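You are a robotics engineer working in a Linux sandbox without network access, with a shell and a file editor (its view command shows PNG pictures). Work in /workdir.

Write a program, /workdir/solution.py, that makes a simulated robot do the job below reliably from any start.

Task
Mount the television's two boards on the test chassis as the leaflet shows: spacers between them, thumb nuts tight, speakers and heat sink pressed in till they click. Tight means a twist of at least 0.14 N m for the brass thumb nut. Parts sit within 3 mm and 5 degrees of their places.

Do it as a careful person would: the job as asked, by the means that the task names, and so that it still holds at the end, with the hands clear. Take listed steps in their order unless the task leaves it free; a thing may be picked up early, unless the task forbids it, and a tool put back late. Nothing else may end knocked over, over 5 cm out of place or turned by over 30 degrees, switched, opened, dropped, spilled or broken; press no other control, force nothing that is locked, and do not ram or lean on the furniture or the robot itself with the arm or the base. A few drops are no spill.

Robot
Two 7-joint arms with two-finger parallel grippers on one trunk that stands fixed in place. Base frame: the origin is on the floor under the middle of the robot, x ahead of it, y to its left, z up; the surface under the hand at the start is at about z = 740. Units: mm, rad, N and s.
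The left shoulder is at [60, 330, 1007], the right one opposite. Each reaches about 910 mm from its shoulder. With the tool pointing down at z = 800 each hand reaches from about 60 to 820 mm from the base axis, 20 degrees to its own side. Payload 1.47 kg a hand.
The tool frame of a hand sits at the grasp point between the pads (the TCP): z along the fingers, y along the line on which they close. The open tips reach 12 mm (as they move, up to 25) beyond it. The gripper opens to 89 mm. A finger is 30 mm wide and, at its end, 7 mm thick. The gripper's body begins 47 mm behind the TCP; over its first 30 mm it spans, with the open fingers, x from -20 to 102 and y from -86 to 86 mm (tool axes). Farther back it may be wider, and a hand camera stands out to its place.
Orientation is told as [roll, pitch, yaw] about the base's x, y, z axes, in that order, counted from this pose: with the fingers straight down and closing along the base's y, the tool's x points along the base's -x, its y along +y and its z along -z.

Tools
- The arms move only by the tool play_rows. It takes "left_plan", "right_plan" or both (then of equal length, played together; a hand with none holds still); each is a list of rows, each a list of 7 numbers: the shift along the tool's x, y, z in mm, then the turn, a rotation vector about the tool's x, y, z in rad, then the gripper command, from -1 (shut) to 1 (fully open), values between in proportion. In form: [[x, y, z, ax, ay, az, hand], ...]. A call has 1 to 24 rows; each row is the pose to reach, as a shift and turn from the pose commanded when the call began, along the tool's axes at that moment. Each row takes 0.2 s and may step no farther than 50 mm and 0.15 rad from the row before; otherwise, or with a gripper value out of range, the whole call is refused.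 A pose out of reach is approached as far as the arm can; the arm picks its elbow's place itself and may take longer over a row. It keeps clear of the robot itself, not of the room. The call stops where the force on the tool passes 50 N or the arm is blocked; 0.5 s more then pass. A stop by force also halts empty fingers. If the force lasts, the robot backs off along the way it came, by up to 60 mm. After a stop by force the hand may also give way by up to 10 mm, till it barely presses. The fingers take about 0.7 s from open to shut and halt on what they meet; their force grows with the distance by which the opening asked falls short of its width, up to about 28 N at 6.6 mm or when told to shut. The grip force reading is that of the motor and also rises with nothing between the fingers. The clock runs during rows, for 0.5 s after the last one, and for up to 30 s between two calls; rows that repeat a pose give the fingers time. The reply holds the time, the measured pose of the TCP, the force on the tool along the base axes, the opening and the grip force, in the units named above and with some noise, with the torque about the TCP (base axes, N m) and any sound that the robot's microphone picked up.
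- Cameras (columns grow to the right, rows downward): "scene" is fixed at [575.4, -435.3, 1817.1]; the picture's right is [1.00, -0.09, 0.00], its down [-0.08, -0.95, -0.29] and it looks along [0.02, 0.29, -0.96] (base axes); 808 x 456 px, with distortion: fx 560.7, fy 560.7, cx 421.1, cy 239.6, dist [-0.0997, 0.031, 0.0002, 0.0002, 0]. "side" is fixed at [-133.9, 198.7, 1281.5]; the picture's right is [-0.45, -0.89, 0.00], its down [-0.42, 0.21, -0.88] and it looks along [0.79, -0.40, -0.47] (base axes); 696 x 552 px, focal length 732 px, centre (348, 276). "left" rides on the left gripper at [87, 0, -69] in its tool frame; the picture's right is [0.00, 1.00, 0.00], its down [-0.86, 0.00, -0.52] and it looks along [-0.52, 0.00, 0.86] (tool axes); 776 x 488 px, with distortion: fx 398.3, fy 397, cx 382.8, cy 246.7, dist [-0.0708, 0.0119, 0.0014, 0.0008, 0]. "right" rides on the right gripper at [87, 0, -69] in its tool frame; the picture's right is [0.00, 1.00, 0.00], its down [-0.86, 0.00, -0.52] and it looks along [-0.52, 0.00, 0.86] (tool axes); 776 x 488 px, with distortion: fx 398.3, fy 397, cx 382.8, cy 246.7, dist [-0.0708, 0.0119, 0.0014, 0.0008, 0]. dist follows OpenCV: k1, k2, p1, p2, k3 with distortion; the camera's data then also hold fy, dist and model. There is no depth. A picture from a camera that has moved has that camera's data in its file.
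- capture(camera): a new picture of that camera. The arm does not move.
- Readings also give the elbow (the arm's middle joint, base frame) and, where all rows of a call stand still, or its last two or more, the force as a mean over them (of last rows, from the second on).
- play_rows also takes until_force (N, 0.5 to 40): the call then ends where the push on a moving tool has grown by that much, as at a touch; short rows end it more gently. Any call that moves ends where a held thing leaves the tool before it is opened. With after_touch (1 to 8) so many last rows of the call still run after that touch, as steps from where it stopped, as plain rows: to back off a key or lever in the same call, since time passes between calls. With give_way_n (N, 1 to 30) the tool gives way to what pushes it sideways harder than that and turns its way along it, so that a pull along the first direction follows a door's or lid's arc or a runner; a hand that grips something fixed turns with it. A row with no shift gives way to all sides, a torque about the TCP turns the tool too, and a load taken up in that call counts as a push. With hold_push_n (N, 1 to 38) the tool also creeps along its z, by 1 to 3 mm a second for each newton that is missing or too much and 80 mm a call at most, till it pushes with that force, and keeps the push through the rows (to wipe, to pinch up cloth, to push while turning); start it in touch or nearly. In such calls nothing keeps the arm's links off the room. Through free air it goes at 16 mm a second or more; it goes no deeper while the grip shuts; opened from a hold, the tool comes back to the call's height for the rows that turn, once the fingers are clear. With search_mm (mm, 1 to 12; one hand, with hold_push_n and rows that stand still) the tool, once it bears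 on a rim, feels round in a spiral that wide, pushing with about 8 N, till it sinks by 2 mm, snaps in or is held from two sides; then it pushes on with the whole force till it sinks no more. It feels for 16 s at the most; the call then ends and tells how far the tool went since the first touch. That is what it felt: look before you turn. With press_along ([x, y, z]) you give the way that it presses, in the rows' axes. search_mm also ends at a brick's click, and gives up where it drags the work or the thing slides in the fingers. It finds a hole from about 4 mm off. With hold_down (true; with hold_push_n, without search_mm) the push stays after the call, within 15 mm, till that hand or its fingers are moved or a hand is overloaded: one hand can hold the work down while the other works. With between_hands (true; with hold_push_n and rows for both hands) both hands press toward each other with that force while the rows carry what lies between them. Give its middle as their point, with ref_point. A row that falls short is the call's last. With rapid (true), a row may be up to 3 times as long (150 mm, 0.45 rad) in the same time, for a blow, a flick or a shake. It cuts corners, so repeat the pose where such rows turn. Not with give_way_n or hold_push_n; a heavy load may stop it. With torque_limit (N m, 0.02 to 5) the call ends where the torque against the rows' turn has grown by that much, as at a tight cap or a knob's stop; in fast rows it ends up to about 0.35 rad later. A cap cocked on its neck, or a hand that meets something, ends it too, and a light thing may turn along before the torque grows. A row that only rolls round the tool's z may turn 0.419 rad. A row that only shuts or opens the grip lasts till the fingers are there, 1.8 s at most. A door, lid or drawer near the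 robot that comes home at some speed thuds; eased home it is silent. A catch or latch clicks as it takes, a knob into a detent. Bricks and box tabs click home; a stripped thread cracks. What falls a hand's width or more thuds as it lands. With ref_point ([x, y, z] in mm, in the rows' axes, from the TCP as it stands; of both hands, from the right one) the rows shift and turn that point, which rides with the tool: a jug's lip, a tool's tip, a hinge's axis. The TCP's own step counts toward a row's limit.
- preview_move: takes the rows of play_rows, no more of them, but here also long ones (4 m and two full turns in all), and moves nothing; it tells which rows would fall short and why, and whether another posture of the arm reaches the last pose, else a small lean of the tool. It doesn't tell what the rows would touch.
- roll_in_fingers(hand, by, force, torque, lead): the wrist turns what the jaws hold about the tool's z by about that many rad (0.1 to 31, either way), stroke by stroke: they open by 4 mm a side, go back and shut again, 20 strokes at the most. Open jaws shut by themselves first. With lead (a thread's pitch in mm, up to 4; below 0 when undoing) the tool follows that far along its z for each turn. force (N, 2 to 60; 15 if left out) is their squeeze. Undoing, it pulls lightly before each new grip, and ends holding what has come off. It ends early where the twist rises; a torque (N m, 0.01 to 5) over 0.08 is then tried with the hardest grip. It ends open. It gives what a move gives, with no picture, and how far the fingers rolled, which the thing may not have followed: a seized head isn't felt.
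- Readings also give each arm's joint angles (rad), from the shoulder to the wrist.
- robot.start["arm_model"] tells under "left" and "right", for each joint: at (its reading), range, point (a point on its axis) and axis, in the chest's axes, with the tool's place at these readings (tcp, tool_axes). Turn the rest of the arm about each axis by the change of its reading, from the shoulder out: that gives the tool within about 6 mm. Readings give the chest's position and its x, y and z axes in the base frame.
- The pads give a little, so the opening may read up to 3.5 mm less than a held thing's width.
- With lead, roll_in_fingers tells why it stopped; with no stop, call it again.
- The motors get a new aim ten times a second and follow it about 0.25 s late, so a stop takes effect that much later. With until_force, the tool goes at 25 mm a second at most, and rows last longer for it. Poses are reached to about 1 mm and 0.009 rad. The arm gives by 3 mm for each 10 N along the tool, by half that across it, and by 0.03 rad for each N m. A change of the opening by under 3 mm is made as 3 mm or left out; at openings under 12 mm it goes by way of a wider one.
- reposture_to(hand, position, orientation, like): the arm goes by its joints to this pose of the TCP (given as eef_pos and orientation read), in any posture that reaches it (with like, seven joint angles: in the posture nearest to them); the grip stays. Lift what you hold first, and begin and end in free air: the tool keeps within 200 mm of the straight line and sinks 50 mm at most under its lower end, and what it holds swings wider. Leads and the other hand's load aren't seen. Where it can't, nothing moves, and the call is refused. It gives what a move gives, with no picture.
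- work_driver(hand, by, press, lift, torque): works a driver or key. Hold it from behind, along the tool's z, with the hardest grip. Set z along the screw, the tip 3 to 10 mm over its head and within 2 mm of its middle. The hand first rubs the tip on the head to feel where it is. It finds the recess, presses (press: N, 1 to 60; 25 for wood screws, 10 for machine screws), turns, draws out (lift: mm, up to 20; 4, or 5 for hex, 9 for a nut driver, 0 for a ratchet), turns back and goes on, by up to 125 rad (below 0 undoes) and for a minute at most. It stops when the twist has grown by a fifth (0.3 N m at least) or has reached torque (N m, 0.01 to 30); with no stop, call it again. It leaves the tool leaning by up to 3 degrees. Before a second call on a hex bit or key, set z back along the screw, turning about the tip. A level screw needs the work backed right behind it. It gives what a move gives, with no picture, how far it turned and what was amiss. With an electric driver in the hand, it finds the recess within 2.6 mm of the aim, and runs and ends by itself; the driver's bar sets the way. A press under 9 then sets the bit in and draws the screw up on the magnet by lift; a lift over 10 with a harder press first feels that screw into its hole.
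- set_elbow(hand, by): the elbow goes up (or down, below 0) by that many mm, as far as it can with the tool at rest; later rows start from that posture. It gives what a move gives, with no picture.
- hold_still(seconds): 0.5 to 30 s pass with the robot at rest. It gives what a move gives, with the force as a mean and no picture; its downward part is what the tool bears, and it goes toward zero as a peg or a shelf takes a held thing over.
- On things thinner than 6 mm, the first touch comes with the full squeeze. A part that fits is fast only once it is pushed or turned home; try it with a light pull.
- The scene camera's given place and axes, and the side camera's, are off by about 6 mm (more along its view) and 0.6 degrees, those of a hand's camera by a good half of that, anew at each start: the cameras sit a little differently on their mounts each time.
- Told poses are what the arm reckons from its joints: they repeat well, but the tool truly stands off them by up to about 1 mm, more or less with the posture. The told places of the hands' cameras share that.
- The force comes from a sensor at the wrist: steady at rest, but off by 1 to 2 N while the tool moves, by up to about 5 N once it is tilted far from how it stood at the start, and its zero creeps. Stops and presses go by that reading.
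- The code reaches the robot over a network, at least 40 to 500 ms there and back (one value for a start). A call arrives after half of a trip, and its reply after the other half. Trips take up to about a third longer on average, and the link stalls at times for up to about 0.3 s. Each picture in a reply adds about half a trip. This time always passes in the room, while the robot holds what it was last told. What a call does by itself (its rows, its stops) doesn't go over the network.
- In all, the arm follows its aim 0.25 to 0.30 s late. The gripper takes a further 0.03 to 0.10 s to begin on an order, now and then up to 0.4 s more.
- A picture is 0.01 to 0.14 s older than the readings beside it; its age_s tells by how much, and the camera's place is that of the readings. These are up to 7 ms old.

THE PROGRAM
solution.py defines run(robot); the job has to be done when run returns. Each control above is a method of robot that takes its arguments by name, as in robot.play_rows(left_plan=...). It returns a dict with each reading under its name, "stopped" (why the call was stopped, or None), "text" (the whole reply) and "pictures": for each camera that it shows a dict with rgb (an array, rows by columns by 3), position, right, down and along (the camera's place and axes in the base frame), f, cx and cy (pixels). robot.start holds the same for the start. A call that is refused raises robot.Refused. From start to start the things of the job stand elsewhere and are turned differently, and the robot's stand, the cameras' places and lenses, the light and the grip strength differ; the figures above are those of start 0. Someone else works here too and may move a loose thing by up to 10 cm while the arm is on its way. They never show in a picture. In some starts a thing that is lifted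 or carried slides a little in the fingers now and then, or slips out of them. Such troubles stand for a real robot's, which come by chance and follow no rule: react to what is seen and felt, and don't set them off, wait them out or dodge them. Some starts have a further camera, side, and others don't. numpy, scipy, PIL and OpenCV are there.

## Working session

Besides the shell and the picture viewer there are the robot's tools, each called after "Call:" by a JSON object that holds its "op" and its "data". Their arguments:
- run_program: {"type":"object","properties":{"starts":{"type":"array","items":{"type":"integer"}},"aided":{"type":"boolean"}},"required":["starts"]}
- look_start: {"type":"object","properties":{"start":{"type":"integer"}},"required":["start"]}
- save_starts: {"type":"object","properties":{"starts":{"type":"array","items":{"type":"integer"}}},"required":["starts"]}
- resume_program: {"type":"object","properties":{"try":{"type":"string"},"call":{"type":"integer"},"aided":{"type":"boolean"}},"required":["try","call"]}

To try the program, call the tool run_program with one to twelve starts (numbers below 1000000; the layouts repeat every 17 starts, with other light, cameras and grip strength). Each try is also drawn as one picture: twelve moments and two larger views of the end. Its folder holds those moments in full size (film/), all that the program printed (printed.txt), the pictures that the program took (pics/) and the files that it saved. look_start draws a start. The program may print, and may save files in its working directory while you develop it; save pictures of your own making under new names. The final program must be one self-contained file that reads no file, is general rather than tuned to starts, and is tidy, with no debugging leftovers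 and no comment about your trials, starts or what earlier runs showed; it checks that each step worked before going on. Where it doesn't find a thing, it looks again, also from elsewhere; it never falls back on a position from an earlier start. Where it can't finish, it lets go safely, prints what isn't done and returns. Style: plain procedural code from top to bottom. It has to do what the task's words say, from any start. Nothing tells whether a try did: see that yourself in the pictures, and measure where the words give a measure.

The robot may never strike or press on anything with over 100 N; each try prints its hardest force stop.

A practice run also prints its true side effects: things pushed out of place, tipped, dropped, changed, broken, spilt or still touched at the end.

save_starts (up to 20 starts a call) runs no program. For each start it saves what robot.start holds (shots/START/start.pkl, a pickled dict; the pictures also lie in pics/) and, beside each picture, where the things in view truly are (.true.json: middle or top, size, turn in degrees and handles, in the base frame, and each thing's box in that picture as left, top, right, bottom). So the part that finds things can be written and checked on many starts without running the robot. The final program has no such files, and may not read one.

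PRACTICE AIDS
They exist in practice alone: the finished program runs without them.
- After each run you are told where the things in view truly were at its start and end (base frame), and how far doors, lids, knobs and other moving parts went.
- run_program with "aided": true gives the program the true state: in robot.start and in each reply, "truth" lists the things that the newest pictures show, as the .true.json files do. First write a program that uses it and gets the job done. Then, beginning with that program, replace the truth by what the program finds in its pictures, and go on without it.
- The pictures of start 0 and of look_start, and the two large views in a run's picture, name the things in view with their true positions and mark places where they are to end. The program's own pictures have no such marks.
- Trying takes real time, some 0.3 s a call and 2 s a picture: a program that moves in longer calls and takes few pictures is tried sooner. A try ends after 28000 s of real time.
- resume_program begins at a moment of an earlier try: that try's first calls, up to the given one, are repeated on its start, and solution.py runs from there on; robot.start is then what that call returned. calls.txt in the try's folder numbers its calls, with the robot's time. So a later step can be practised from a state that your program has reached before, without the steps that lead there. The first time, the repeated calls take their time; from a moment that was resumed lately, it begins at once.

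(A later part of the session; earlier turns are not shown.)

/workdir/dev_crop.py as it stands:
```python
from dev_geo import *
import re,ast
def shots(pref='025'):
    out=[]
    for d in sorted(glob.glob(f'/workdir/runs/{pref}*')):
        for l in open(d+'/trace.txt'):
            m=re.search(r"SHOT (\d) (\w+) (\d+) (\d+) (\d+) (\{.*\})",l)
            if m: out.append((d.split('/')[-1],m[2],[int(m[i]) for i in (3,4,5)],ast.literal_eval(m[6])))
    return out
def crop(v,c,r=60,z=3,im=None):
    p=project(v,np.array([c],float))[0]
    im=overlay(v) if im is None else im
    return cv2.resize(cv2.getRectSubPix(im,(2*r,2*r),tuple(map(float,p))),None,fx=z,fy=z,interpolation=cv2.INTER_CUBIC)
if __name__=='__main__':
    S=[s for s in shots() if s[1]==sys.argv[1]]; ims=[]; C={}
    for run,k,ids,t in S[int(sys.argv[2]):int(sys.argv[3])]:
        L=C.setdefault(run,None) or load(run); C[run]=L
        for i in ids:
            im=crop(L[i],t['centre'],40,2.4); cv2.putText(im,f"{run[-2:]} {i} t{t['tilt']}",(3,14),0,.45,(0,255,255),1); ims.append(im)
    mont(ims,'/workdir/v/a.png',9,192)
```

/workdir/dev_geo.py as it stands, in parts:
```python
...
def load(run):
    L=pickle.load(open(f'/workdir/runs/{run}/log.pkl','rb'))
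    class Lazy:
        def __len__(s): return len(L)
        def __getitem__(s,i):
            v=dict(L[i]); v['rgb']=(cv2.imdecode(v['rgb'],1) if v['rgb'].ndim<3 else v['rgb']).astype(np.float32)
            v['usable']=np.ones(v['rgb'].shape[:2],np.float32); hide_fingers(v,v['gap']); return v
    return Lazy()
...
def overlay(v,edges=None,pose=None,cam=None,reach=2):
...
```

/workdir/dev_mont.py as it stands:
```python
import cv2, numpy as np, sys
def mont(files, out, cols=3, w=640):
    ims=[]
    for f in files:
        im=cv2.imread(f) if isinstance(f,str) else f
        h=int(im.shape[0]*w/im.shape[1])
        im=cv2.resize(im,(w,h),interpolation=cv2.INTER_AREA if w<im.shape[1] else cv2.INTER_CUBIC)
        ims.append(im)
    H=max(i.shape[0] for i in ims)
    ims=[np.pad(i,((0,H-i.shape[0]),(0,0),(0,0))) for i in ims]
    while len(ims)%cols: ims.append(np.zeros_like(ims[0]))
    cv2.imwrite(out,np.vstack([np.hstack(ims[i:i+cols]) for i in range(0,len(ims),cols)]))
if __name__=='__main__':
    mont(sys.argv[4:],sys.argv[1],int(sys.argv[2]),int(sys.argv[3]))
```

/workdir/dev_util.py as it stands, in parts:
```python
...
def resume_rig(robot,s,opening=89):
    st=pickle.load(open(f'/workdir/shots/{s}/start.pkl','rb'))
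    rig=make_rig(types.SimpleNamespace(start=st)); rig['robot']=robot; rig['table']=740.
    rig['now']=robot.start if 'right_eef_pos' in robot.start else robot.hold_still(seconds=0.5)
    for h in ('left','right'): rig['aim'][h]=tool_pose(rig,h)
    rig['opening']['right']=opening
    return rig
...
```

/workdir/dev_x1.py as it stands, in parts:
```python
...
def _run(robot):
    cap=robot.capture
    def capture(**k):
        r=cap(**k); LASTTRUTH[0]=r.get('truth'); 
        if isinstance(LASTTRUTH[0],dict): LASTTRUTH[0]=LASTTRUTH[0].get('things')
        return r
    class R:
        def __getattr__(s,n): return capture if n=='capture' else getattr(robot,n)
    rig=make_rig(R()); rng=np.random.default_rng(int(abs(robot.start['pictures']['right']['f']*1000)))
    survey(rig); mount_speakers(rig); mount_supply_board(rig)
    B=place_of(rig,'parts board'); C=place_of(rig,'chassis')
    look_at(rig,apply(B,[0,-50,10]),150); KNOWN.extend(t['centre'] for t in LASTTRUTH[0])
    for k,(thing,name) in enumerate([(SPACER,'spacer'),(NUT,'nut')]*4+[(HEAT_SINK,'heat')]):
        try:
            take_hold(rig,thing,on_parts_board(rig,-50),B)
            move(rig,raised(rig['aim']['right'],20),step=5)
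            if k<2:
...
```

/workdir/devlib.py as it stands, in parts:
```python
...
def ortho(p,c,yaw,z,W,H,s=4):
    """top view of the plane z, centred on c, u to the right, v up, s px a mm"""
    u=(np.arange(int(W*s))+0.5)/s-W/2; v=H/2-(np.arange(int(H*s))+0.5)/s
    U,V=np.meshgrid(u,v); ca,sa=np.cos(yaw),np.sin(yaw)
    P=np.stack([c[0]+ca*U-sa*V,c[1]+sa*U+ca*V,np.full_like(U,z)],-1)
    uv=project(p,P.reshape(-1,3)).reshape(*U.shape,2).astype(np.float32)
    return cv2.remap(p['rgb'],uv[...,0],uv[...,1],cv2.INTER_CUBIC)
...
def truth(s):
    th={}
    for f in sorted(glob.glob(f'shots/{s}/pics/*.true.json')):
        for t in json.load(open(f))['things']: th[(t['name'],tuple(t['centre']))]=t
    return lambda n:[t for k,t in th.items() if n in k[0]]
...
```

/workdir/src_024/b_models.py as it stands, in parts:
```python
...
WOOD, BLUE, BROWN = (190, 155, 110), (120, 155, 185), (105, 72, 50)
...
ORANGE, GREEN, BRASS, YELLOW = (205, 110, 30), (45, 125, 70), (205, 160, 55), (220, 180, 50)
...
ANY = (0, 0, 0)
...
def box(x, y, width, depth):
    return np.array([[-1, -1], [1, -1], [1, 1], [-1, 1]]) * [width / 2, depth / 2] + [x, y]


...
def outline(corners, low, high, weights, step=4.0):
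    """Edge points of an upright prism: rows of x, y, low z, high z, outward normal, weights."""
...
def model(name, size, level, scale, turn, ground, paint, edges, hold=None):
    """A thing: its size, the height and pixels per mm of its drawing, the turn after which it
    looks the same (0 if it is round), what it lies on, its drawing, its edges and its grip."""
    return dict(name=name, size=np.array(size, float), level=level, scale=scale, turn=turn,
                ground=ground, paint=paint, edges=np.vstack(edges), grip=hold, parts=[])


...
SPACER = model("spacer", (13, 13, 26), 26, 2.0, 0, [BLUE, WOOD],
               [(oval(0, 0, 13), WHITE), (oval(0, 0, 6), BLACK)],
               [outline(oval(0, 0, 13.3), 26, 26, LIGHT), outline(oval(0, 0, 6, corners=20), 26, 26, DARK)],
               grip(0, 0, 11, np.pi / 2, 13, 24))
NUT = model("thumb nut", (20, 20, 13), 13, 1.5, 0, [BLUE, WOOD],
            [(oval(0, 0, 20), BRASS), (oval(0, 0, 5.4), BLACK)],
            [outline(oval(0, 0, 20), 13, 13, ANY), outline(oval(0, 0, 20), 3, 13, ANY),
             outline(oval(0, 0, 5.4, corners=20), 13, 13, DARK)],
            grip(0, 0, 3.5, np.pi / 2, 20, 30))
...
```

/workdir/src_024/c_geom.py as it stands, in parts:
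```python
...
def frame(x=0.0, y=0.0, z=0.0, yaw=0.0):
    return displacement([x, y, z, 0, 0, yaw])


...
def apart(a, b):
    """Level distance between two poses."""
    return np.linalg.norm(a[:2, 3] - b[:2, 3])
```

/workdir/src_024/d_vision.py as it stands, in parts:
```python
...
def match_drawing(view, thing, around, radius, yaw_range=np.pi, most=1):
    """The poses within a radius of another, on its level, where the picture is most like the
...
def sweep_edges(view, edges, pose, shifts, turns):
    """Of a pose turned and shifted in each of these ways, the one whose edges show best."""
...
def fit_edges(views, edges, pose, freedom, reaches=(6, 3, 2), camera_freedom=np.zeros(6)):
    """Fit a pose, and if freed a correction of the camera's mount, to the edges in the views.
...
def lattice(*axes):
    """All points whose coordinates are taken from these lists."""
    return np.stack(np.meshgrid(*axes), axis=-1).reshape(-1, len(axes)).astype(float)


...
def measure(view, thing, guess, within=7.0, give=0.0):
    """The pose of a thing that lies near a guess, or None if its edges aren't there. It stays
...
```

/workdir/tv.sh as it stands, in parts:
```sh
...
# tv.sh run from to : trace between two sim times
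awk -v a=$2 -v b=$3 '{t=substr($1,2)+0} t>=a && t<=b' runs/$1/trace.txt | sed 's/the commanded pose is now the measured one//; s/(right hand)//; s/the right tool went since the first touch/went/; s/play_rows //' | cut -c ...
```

View /workdir/v/a.png

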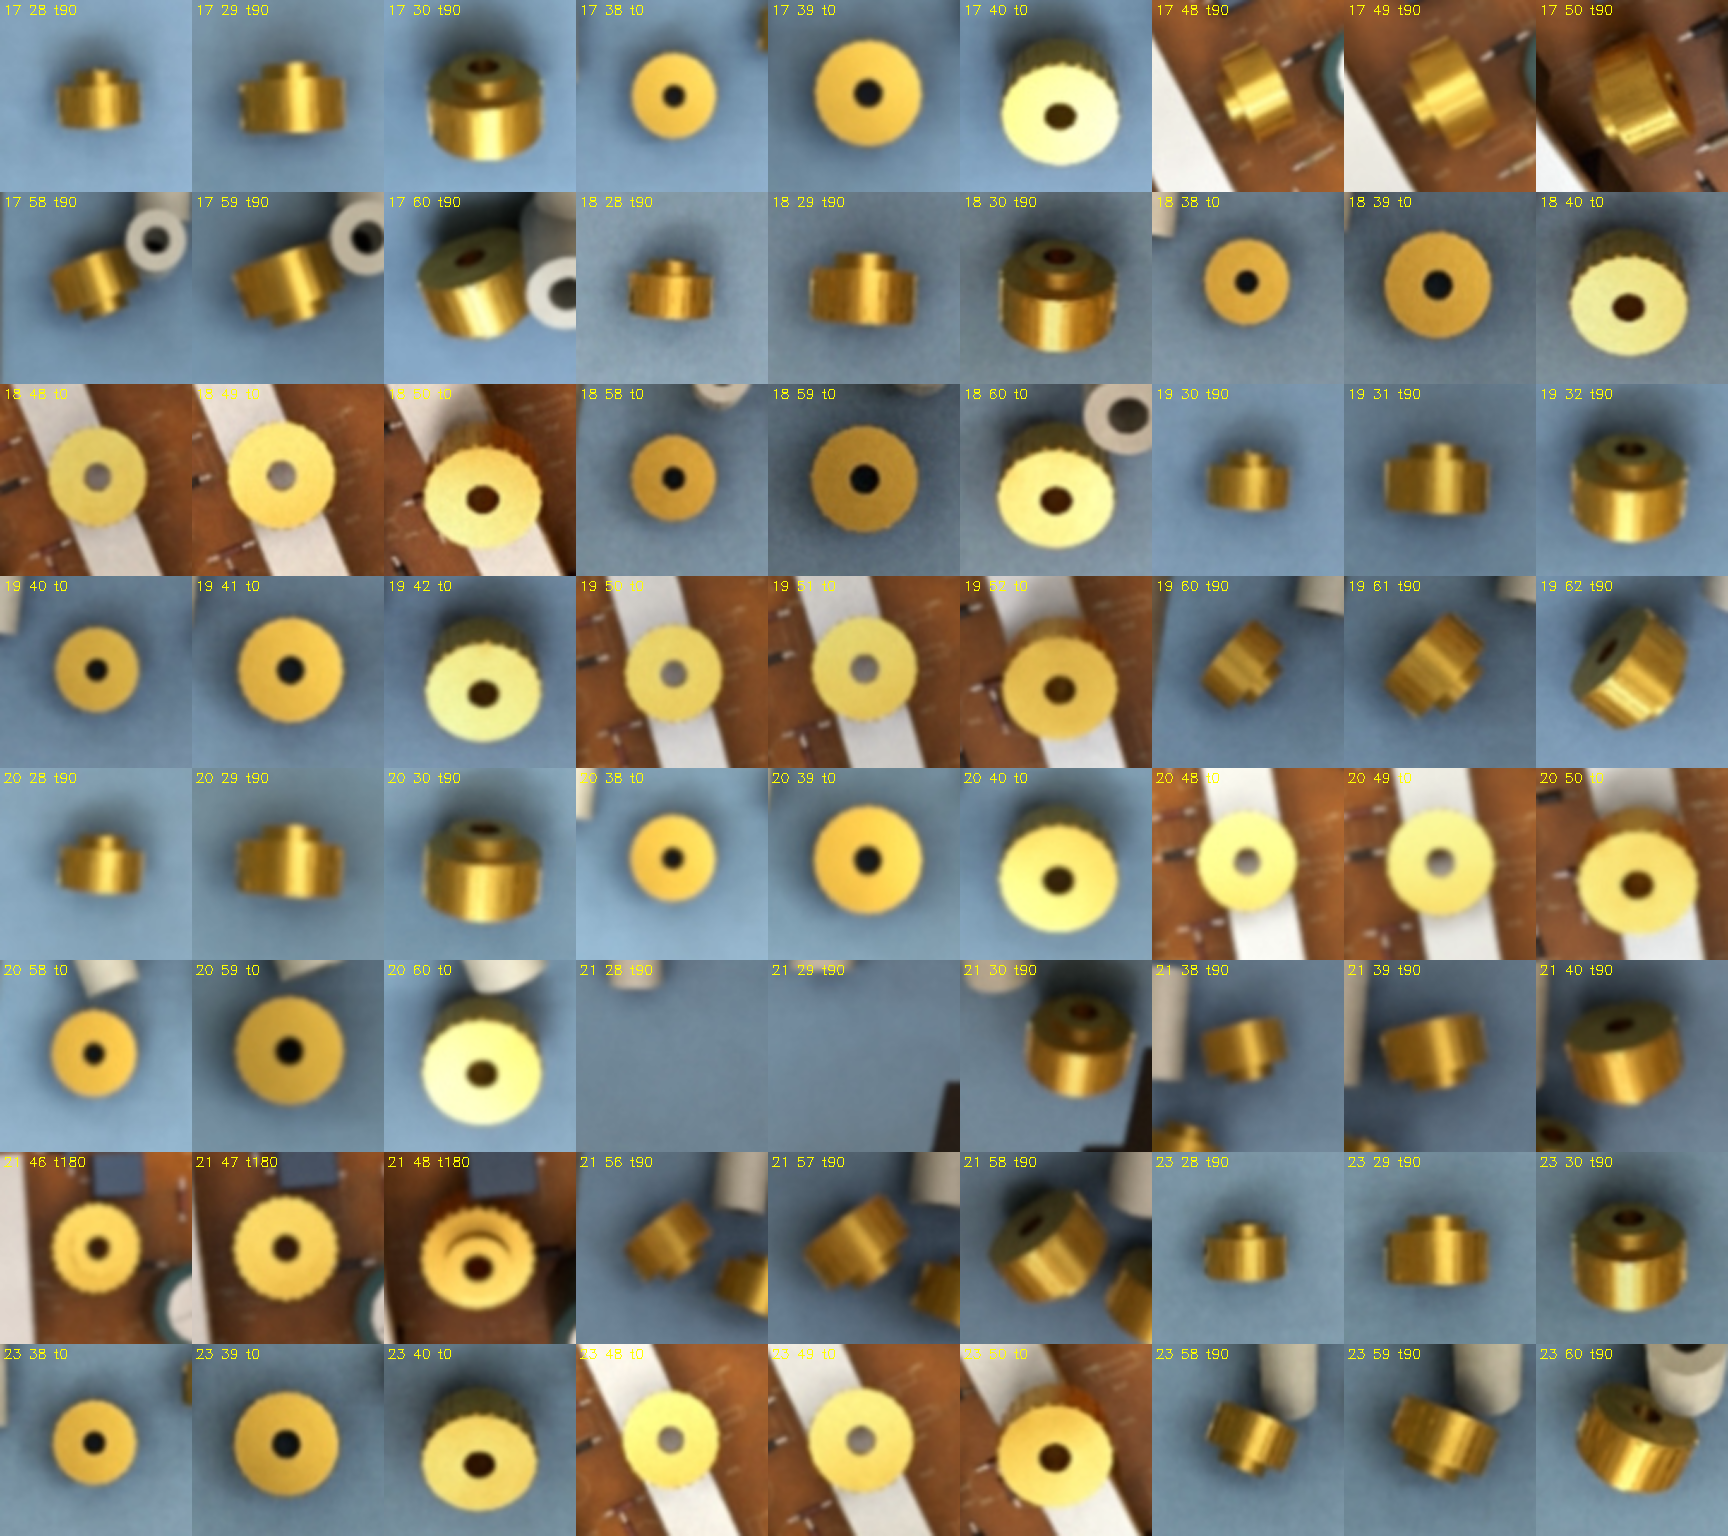

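```bash
cd /workdir && python3 dev_crop.py spacer 0 24 && cp v/a.png v/b.png && python3 - <<'EOF'
import cv2
a=cv2.imread('/workdir/v/b.png'); cv2.imwrite('/workdir/v/b.png',cv2.resize(a,None,fx=.75,fy=.75,interpolation=cv2.INTER_AREA))
EOF
cat devlib.py | head -60
```

```text
import numpy as np, cv2, pickle
from scipy.spatial.transform import Rotation as Rot
R0=np.diag([-1.,1,-1])
def Rz(a): return Rot.from_rotvec([0,0,a]).as_matrix()
def Ry(a): return Rot.from_rotvec([0,a,0]).as_matrix()
def Rx(a): return Rot.from_rotvec([a,0,0]).as_matrix()
def rpy2R(o): return Rot.from_euler('xyz',o).as_matrix()@R0
def R2rpy(R): return Rot.from_matrix(R@R0.T).as_euler('xyz')
def camK(p):
    K=np.array([[p['f'],0,p['cx']],[0,p.get('fy',p['f']),p['cy']],[0,0,1.]])
    return K,np.array(p.get('dist',[0,0,0,0,0]),float)
def camR(p): return np.array([p['right'],p['down'],p['along']],float)
def project(p,P):
    K,d=camK(p); Q=(np.asarray(P,float).reshape(-1,3)-p['position'])@camR(p).T
    return cv2.projectPoints(Q,np.zeros(3),np.zeros(3),K,d)[0].reshape(-1,2)
def rays(p,uv):
    K,d=camK(p)
    n=cv2.undistortPointsIter(np.asarray(uv,float).reshape(-1,1,2),K,d,None,None,(3,30,1e-6)).reshape(-1,2)
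    return np.c_[n,np.ones(len(n))]@camR(p)
def onplane(p,uv,z):
    r=rays(p,uv); o=np.asarray(p['position'],float)
    return o+r*((z-o[2])/r[:,2:3])
def triang(ps,uvs):
    A=np.zeros((3,3));b=np.zeros(3)
    for p,uv in zip(ps,uvs):
        r=rays(p,uv)[0]; r/=np.linalg.norm(r); M=np.eye(3)-np.outer(r,r); A+=M; b+=M@p['position']
    return np.linalg.solve(A,b)
def pose(r,h): return np.array(r[h+'_eef_pos'],float),rpy2R(r[h+'_orientation'])
def goto(robot,st,h,p,R,g=1.0,step=40,**kw):
    for _ in range(6):
        p0,Ra=pose(st,h)
        d=Ra.T@(np.asarray(p,float)-p0); w=Rot.from_matrix(Ra.T@R).as_rotvec()
        n=max(1,int(np.ceil(max(np.linalg.norm(d)/step,np.linalg.norm(w)/0.14))))
        m=min(n,24)
        rows=[[*(d*(i+1)/n),*(w*(i+1)/n),g] for i in range(m)]
        rows=[[float(x) for x in r] for r in rows]
        st=robot.play_rows(**{h+'_plan':rows},**kw)
        if n<=24 or st['stopped']: break
    return st
CAM=np.array([87.,0,-69])
def look_pose(target,dist,R):
    al=R@np.array([-0.5185,0,0.855])
    return np.asarray(target,float)-al*dist-R@CAM
def ortho(p,c,yaw,z,W,H,s=4):
    """top view of the plane z, centred on c, u to the right, v up, s px a mm"""
    u=(np.arange(int(W*s))+0.5)/s-W/2; v=H/2-(np.arange(int(H*s))+0.5)/s
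    U,V=np.meshgrid(u,v); ca,sa=np.cos(yaw),np.sin(yaw)
    P=np.stack([c[0]+ca*U-sa*V,c[1]+sa*U+ca*V,np.full_like(U,z)],-1)
    uv=project(p,P.reshape(-1,3)).reshape(*U.shape,2).astype(np.float32)
    return cv2.remap(p['rgb'],uv[...,0],uv[...,1],cv2.INTER_CUBIC)
def grid(im,W,H,s,step=10):
    im=np.ascontiguousarray(im[...,::-1]); o=im.copy()
    for a in range(-int(W/2//step)*step,int(W/2)+1,step):
        x=int((a+W/2)*s); cv2.line(o,(x,0),(x,im.shape[0]),(255,0,255),1); cv2.putText(im,str(a),(x-10,12),0,0.35,(255,255,255),1); cv2.putText(o,str(a),(x-10,12),0,0.35,(255,255,255),1)
    for a in range(-int(H/2//step)*step,int(H/2)+1,step):
        y=int((H/2-a)*s); cv2.line(o,(0,y),(im.shape[1],y),(255,0,255),1); cv2.putText(im,str(a),(2,y+4),0,0.35,(255,255,255),1); cv2.putText(o,str(a),(2,y+4),0,0.35,(255,255,255),1)
    return cv2.addWeighted(im,0.7,o,0.3,0)
import json,glob
def truth(s):
    th={}
```

View /workdir/v/b.png

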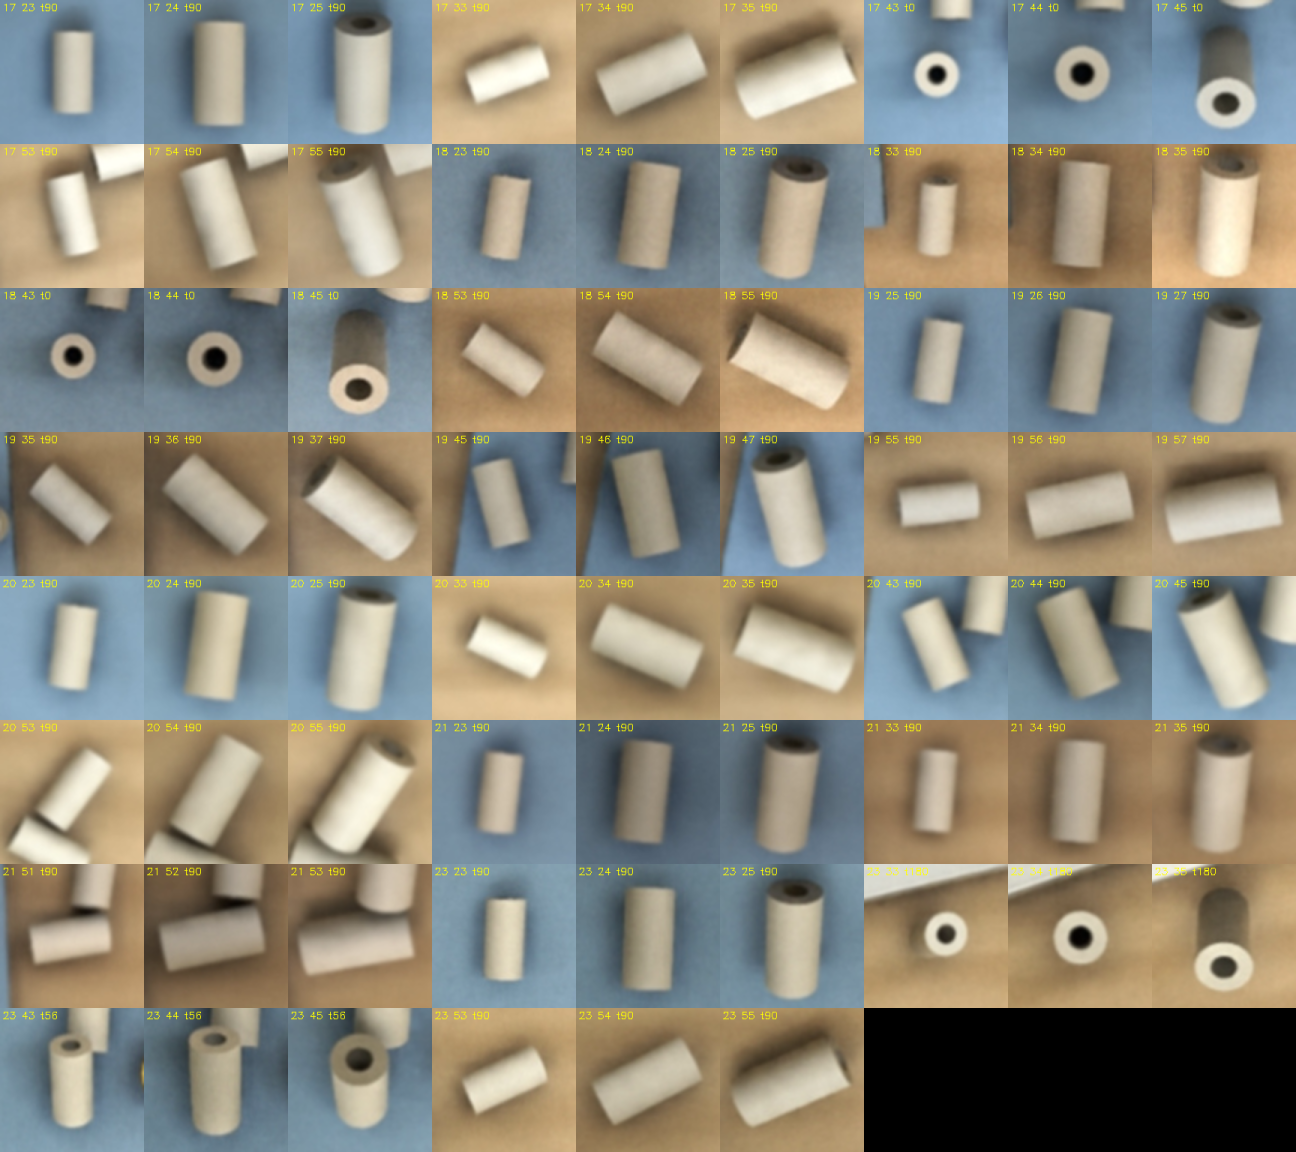

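View /workdir/start0/pics/000_scene.png

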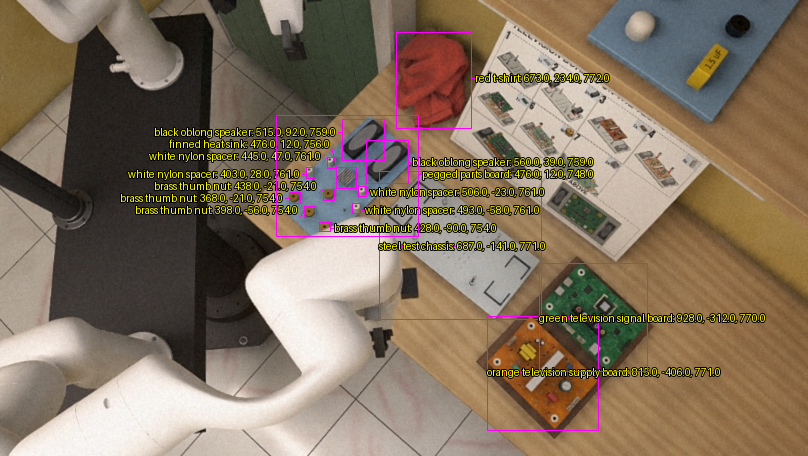

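```bash
cd /workdir && ls shots | tr '\n' ' '; sed -n 58,80p devlib.py; cat > t.py <<'EOF'
from devlib import *
from dev_mont import mont
ims=[]
for s in range(17):
    st=pickle.load(open(f'shots/{s}/start.pkl','rb')); T=truth(s)
    o=T('supply'); o=o[0] if isinstance(o,list) else o
    c=np.array(o['centre']); yaw=np.radians(o['yaw'])
    c=c[:2]+np.array([np.cos(yaw),np.sin(yaw)])*-220
    im=ortho(st['pictures']['scene'],c,yaw,742,900,400,0.55)
    im=np.ascontiguousarray(im[...,::-1]); cv2.putText(im,f"{s} d{np.hypot(o['centre'][0]-60,o['centre'][1]+330):.0f}",(5,210),0,.5,(0,255,255),1)
    for v in (-72,-122): y=int((200-v)*.55); cv2.line(im,(440,y),(495,y),(0,0,255),1)
    ims.append(im)
mont(ims,'v/a.png',3,495)
EOF
python3 t.py
```

```text
0 1 10 11 12 13 14 15 16 2 3 4 5 6 7 8 9 import json,glob
def truth(s):
    th={}
    for f in sorted(glob.glob(f'shots/{s}/pics/*.true.json')):
        for t in json.load(open(f))['things']: th[(t['name'],tuple(t['centre']))]=t
    return lambda n:[t for k,t in th.items() if n in k[0]]
def loc(t,uv):
    a=np.radians(t['yaw']); return np.array(t['centre'][:2])+Rz(a)[:2,:2]@uv
SHO={'left':np.array([60,330.,1007]),'right':np.array([60,-330.,1007])}
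def margin(h,p,z):
    d=np.asarray(p)-247*z-SHO[h]; a=d@z; b=np.linalg.norm(d-a*z)
    return 648.8-np.hypot(a,b-76)
def toolR(al,tilt=0,roll=0):
    return Rz(al)@Ry(-tilt)@Rx(roll)@np.diag([1.,-1,-1])
```

View /workdir/v/a.png

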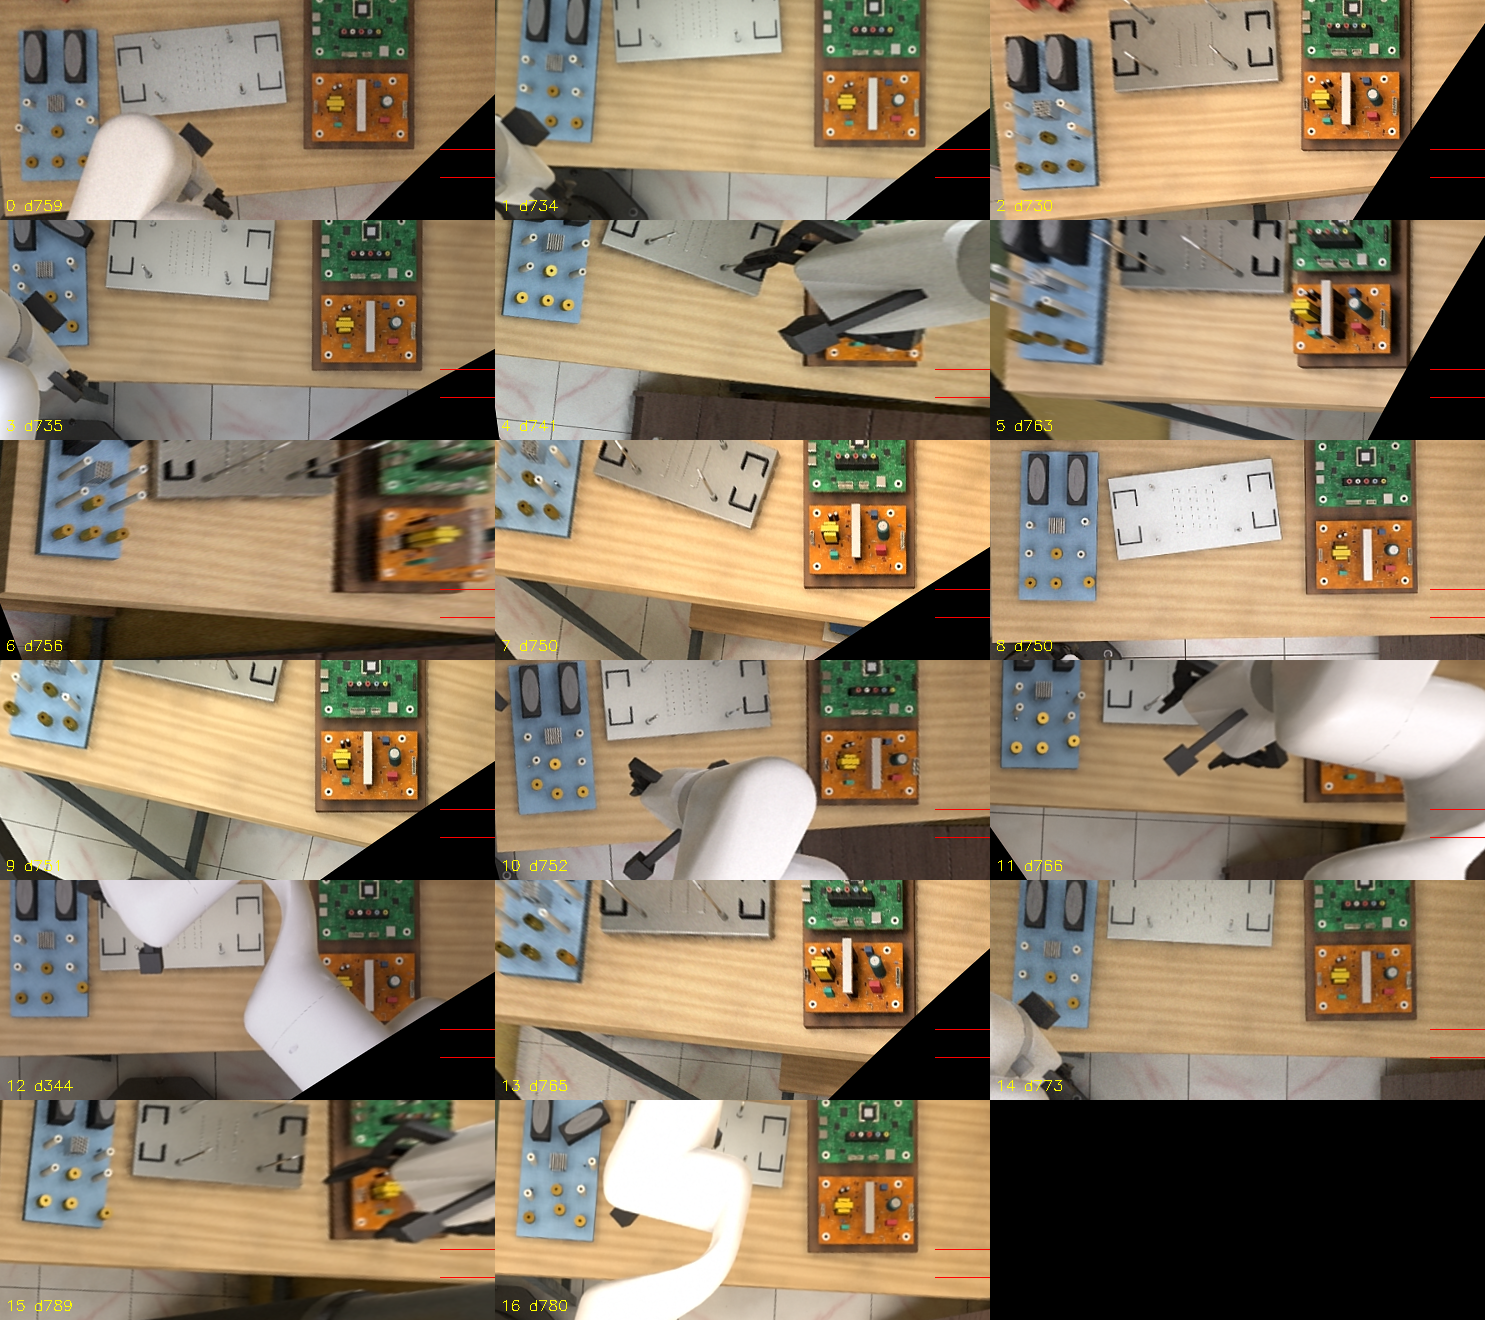

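```bash
cd /workdir && cat > t.py <<'EOF'
from devlib import *
for s in range(17):
    T=truth(s); st=pickle.load(open(f'shots/{s}/start.pkl','rb'))
    f=lambda n:(T(n)[0]['centre'][:2],T(n)[0]['yaw'])
    sh=np.array(st['chest position'])+st['arm_model']['right']['point'][0]
    print(s,f('chassis'),f('supply'),f('parts board'),sh.round())
EOF
python3 t.py
```

```text
0 ([687.0, -141.0], -45.0) ([815.0, -406.0], -50.0) ([476.0, 12.0], -49.0) [  60. -330. 1007.]
1 ([676.0, 6.0], -39.0) ([794.0, -325.0], -43.0) ([433.0, 112.0], -47.0) [  60. -330. 1007.]
2 ([695.0, -2.0], -47.0) ([790.0, -306.0], -51.0) ([437.0, 118.0], -48.0) [  60. -330. 1007.]
3 ([658.0, 35.0], -48.0) ([794.0, -289.0], -44.0) ([446.0, 189.0], -42.0) [  60. -330. 1007.]
4 ([667.0, -11.0], -58.0) ([801.0, -342.0], -39.0) ([449.0, 131.0], -45.0) [  60. -330. 1007.]
5 ([716.0, 25.0], -45.0) ([820.0, -263.0], -42.0) ([476.0, 152.0], -46.0) [  60. -330. 1007.]
6 ([719.0, -47.0], -40.0) ([816.0, -357.0], -41.0) ([484.0, 95.0], -45.0) [  60. -330. 1007.]
7 ([653.0, -35.0], -56.0) ([810.0, -343.0], -37.0) ([449.0, 131.0], -45.0) [  60. -330. 1007.]
8 ([654.0, 41.0], -39.0) ([804.0, -233.0], -46.0) ([461.0, 197.0], -47.0) [  60. -330. 1007.]
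9 ([676.0, 12.0], -44.0) ([811.0, -344.0], -32.0) ([437.0, 116.0], -43.0) [  60. -330. 1007.]
10 ([701.0, -37.0], -44.0) ([811.0, -367.0], -49.0) ([481.0, 93.0], -45.0) [  60. -330. 1007.]
11 ([689.0, -4.0], -44.0) ([826.0, -320.0], -42.0) ([484.0, 160.0], -43.0) [  60. -330. 1007.]
12 ([482.0, -163.0], -90.0) ([362.0, -495.0], -91.0) ([459.0, 77.0], -91.0) [  60. -330. 1007.]
13 ([691.0, 21.0], -40.0) ([825.0, -303.0], -39.0) ([484.0, 166.0], -45.0) [  60. -330. 1007.]
14 ([713.0, -34.0], -47.0) ([833.0, -350.0], -43.0) ([472.0, 74.0], -48.0) [  60. -330. 1007.]
15 ([691.0, -149.0], -47.0) ([843.0, -429.0], -42.0) ([487.0, 18.0], -48.0) [  60. -330. 1007.]
16 ([712.0, -120.0], -48.0) ([835.0, -414.0], -42.0) ([484.0, 20.0], -46.0) [  60. -330. 1007.]
```

```bash
cd /workdir
cat > t.py <<'EOF'
from dev_crop import *
GR=[BLUE,WOOD,ORANGE]
LS=model("spacer",(13,26,13),6.5,1.5,np.pi,GR,[(box(0,0,13,26),(205,198,182))],[outline(box(0,0,13,26),6.5,6.5,ANY,2)])
T=np.array([[-5.5,-6.5],[5.5,-6.5],[5.5,-3],[10,-3],[10,6.5],[-10,6.5],[-10,-3],[-5.5,-3]])
LN=model("thumb nut",(20,13,20),10,1.5,2*np.pi,GR,[(T,(175,125,35))],[outline(T,10,10,ANY,1.5)])
ims=[];C={}
for run,k,ids,t in shots():
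    if t['tilt']!=90 or k=='heat': continue
    L=C.setdefault(run,None) or load(run); C[run]=L
    form=LS if k=='spacer' else LN; up=SPACER if k=='spacer' else NUT
    c=np.array(t['centre']); z=c[2]-form['level']; out=[]
    for i in ids[:2]:
        v=L[i]; spot=frame(*c[:2],round(z))
        cs=match_drawing(v,form,spot,100 if i==ids[0] else 12,most=4 if i==ids[0] else 1)
        out.append(' '.join(f"{l:.2f}{'*' if apart(p,spot)<6 else ''}" for l,p in cs))
        us=match_drawing(v,up,spot,10)
        out.append('up '+' '.join(f"{l:.2f}{'M' if measure(v,up,p) is not None else ''}" for l,p in us))
    if cs:
        p=sweep_edges(v,form['edges'],cs[0][1],lattice(np.linspace(-3,3,13),np.linspace(-3,3,13),[0]),lattice([0],[0],np.linspace(-.2,.2,9)))
        p,_,share,n=fit_edges([v],form['edges'],p,[2,2,0,0,0,.1],(4,2,2))
        out.append(f"share {share:.2f} d {p[:2,3]-c[:2]}"); im=crop(v,c,40,2.4,overlay(v,form['edges'],p)); ims.append(im)
    print(run[-2:],k,ids[0],' | '.join(out))
mont(ims,'v/a.png',8,192)
EOF
time python3 t.py
```

```text
17 spacer 23 0.82* 0.59 0.57 0.57 | up  | 0.81* | up  | share 0.84 d [ 0.4  -0.69]
17 nut 28 0.89* 0.54 0.49 0.48 | up 0.72M | 0.89* | up 0.69 | share 0.86 d [ 0.21 -0.6 ]
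17 spacer 33 0.78* 0.69 0.61 0.60 | up  | 0.78* | up  | share 0.76 d [ 0.34 -1.2 ]
17 nut 48 0.63 0.60 0.59 0.56 | up  | 0.35 | up  | share 0.60 d [-7.88 -2.78]
17 spacer 53 0.73 0.73* 0.62 0.62 | up  | 0.75* | up  | share 0.84 d [ 1.09 -0.1 ]
17 nut 58 0.85 0.84* 0.62 0.62 | up 0.68M | 0.82* | up 0.65 | share 0.86 d [ 0.83 -0.31]
18 spacer 23 0.84* 0.59 0.59 0.59 | up  | 0.83* | up  | share 0.87 d [0.52 0.24]
18 nut 28 0.90* 0.52 0.44 0.44 | up 0.71 | 0.90* | up 0.69 | share 0.74 d [-0.1   0.23]
18 spacer 33 0.75* 0.60 0.60 0.59 | up  | 0.78* | up  | share 0.84 d [0.81 0.28]
18 spacer 53 0.79* 0.75 0.63 0.62 | up  | 0.78* | up  | share 0.84 d [ 0.19 -0.18]
19 spacer 25 0.85* 0.60 0.60 0.57 | up  | 0.84* | up  | share 0.87 d [-0.45 -0.47]
19 nut 30 0.90* 0.54 0.51 0.46 | up 0.72 | 0.90* | up 0.70 | share 0.90 d [-0.28  0.76]
19 spacer 35 0.76* 0.62 0.59 0.59 | up  | 0.73* | up  | share 0.84 d [-0.22 -0.51]
19 spacer 45 0.85 0.83* 0.60 0.58 | up  | 0.82* | up  | share 0.84 d [-0.5  -0.07]
19 spacer 55 0.77 0.77* 0.62 0.61 | up  | 0.78* | up  | share 0.84 d [-0.58  0.15]
19 nut 60 0.92* 0.85 0.60 0.58 | up 0.74M | 0.91* | up 0.72M | share 0.79 d [0.07 0.1 ]
20 spacer 23 0.85* 0.60 0.58 0.58 | up  | 0.83* | up  | share 0.84 d [0.07 0.13]
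20 nut 28 0.88* 0.52 0.51 0.48 | up 0.71M | 0.88* | up 0.69M | share 0.93 d [0.64 0.48]
20 spacer 33 0.79* 0.65 0.63 0.61 | up  | 0.78* | up  | share 0.84 d [-0.01  0.9 ]
20 spacer 43 0.79* 0.78 0.60 0.59 | up  | 0.79* | up  | share 0.87 d [0.25 1.62]
20 spacer 53 0.70 0.69* 0.64 0.63 | up  | 0.69* | up  | share 0.74 d [0.87 0.35]
21 spacer 23 0.85* 0.60 0.58 0.55 | up  | 0.83* | up  | share 0.84 d [-0.66  1.26]
21 nut 28 0.89 0.52 0.50 0.49 | up  |  | up 
21 spacer 33 0.80* 0.59 0.59 0.58 | up  | 0.77* | up  | share 0.82 d [-0.6   0.45]
21 nut 38 0.89 0.87* 0.46 0.45 | up 0.68M | 0.85* | up 0.67 | share 0.83 d [-0.66  0.65]
21 spacer 51 0.67 0.65* 0.62 0.62 | up 0.40 | 0.63* | up 0.39 | share 0.84 d [-0.74  0.2 ]
21 nut 56 0.90* 0.86 0.86 0.58 | up 0.72M | 0.87* | up 0.70M | share 0.81 d [-0.39  0.14]
23 spacer 23 0.83* 0.60 0.58 0.57 | up  | 0.82* | up  | share 0.87 d [-0.19 -0.36]
23 nut 28 0.87* 0.61 0.52 0.48 | up 0.71 | 0.90* | up 0.70M | share 1.00 d [-0.54  0.3 ]
23 spacer 53 0.78* 0.63 0.60 0.60 | up  | 0.79* | up  | share 0.84 d [-0.69  0.17]
23 nut 58 0.87 0.85* 0.59 0.59 | up 0.67M | 0.86* | up 0.67M | share 0.95 d [-0.47 -0.47]
real	1m53.202s
user	1m55.386s
sys	0m1.800s
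```

View /workdir/v/a.png

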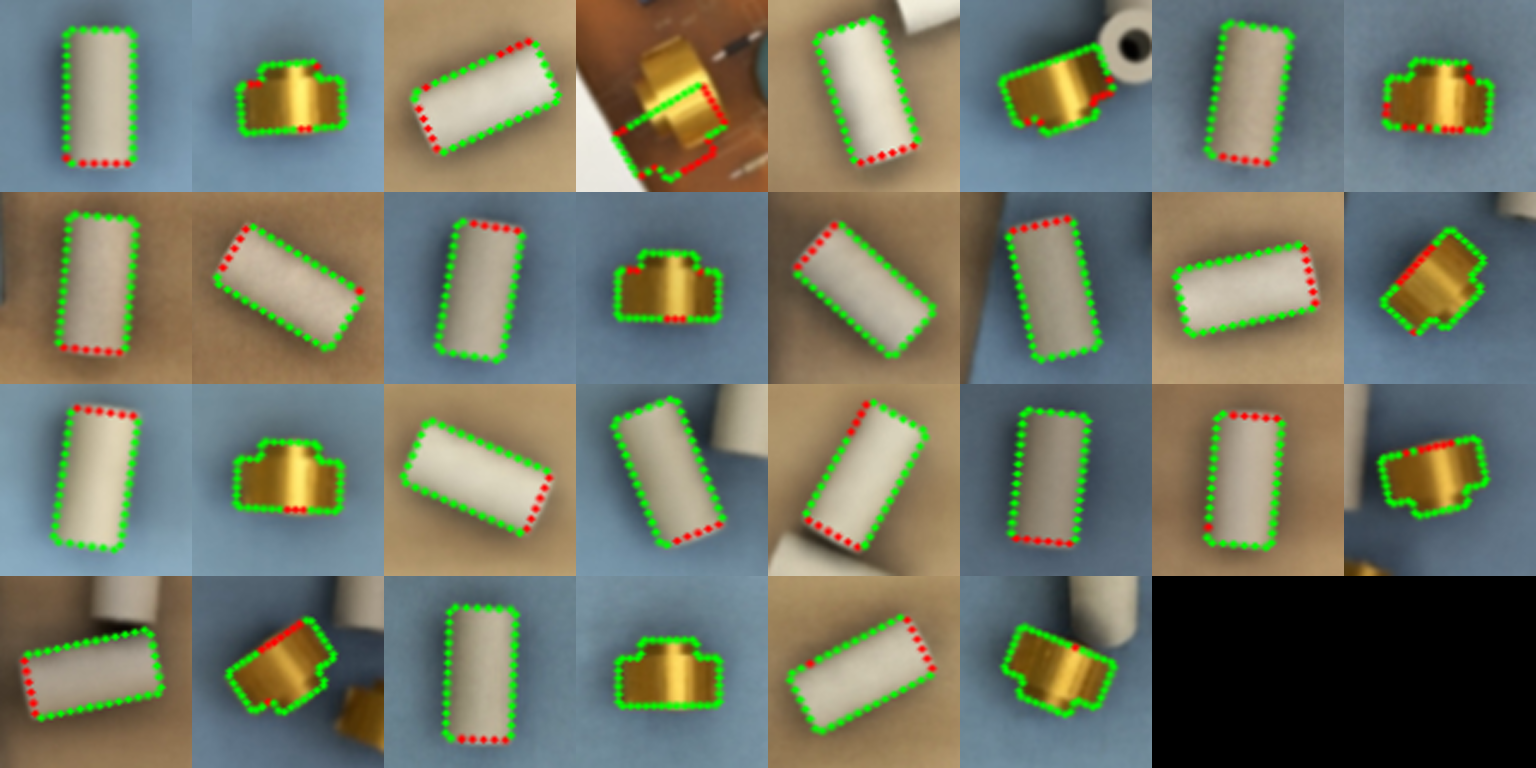

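```bash
cd /workdir && grep -h "'until_force': 25" runs/024_start*/trace.txt | sed 's/cmd play_rows//; s/(right hand)//' | cut -c1-150 | awk '{ if ($0 ~ /TOUCH|stopped/) print }' | head -30; echo; for n in spacer "thumb nut" speaker "heat sink"; do echo $n; grep -h -A1 "match_drawing view[0-9]* $n .* 130" runs/024_start*/trace.txt | grep match_drawing | sed 's/.*-> \[\[\([0-9.]*\).*/\1/' | cut -c1-4 | sort -n | uniq -c | awk '{printf "%s×%s ",$2,$1}'; echo; done
```

```text
[1338.3 1817]        {'until_force': 25} [634.0, -9.8, 818.9] [4.6, 1.3, -0.3] 14.1 ['stopped in row 14 : TOUCH']
[1350.8 1837]        {'until_force': 25} [637.1, -6.5, 819.0] [6.2, 3.2, 0.0] 14.1 ['stopped in row 3 : TOUCH']
[1374.8 1908]        {'until_force': 25} [609.1, -29.9, 817.6] [5.2, 2.7, -0.2] 14.0 ['stopped in row 4 : TOUCH']
[1348.7 1940]        {'until_force': 25} [606.4, -46.3, 816.6] [3.9, 3.2, 0.2] 14.0 ['stopped in row 4 : TOUCH']
[1326.6 1904]        {'until_force': 25} [586.4, -0.2, 817.2] [5.1, 4.4, -0.8] 14.0 ['stopped in row 6 : TOUCH']
[1338.3 1925]        {'until_force': 25} [589.6, 2.3, 818.1] [3.9, 2.7, -1.0] 14.0 ['stopped in row 3 : TOUCH']
[1434.4 1877]        {'until_force': 25} [602.3, -38.7, 818.4] [5.1, 3.1, -0.1] 14.1 ['stopped in row 5 : TOUCH']
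[1449.8 1900]        {'until_force': 25} [614.1, -27.4, 819.5] [5.1, 3.4, 0.0] 14.1 ['stopped in row 6 : TOUCH']
[1350.9 1874]        {'until_force': 25} [609.2, -61.2, 817.8] [2.9, 2.7, 0.2] 14.0 ['stopped in row 4 : TOUCH']
[1362.4 1892]        {'until_force': 25} [613.1, -57.2, 817.5] [6.0, 4.1, 0.2] 14.0 ['stopped in row 4 : TOUCH']

spacer
0.64×1 0.65×2 0.66×1 0.81×1 0.83×2 0.84×2 0.85×3 0.86×9 0.87×6 0.88×10 0.89×8 0.90×2 0.91×1 
thumb nut
0.59×3 0.60×2 0.61×4 0.65×1 0.76×2 0.77×1 0.78×2 0.80×1 0.81×3 0.85×2 0.87×1 0.88×4 0.89×2 0.90×7 0.91×8 0.92×3 0.93×3 0.94×8 0.95×4 0.96×1 
speaker
0.62×1 0.71×1 0.75×1 0.77×2 0.78×1 0.79×4 0.81×1 0.82×1 0.84×2 0.85×2 0.86×7 0.87×1 0.88×2 0.89×1 
heat sink
0.66×1 0.67×1 0.68×1 0.69×2 0.71×1 0.73×2 0.74×2 0.75×1 0.79×1 
```

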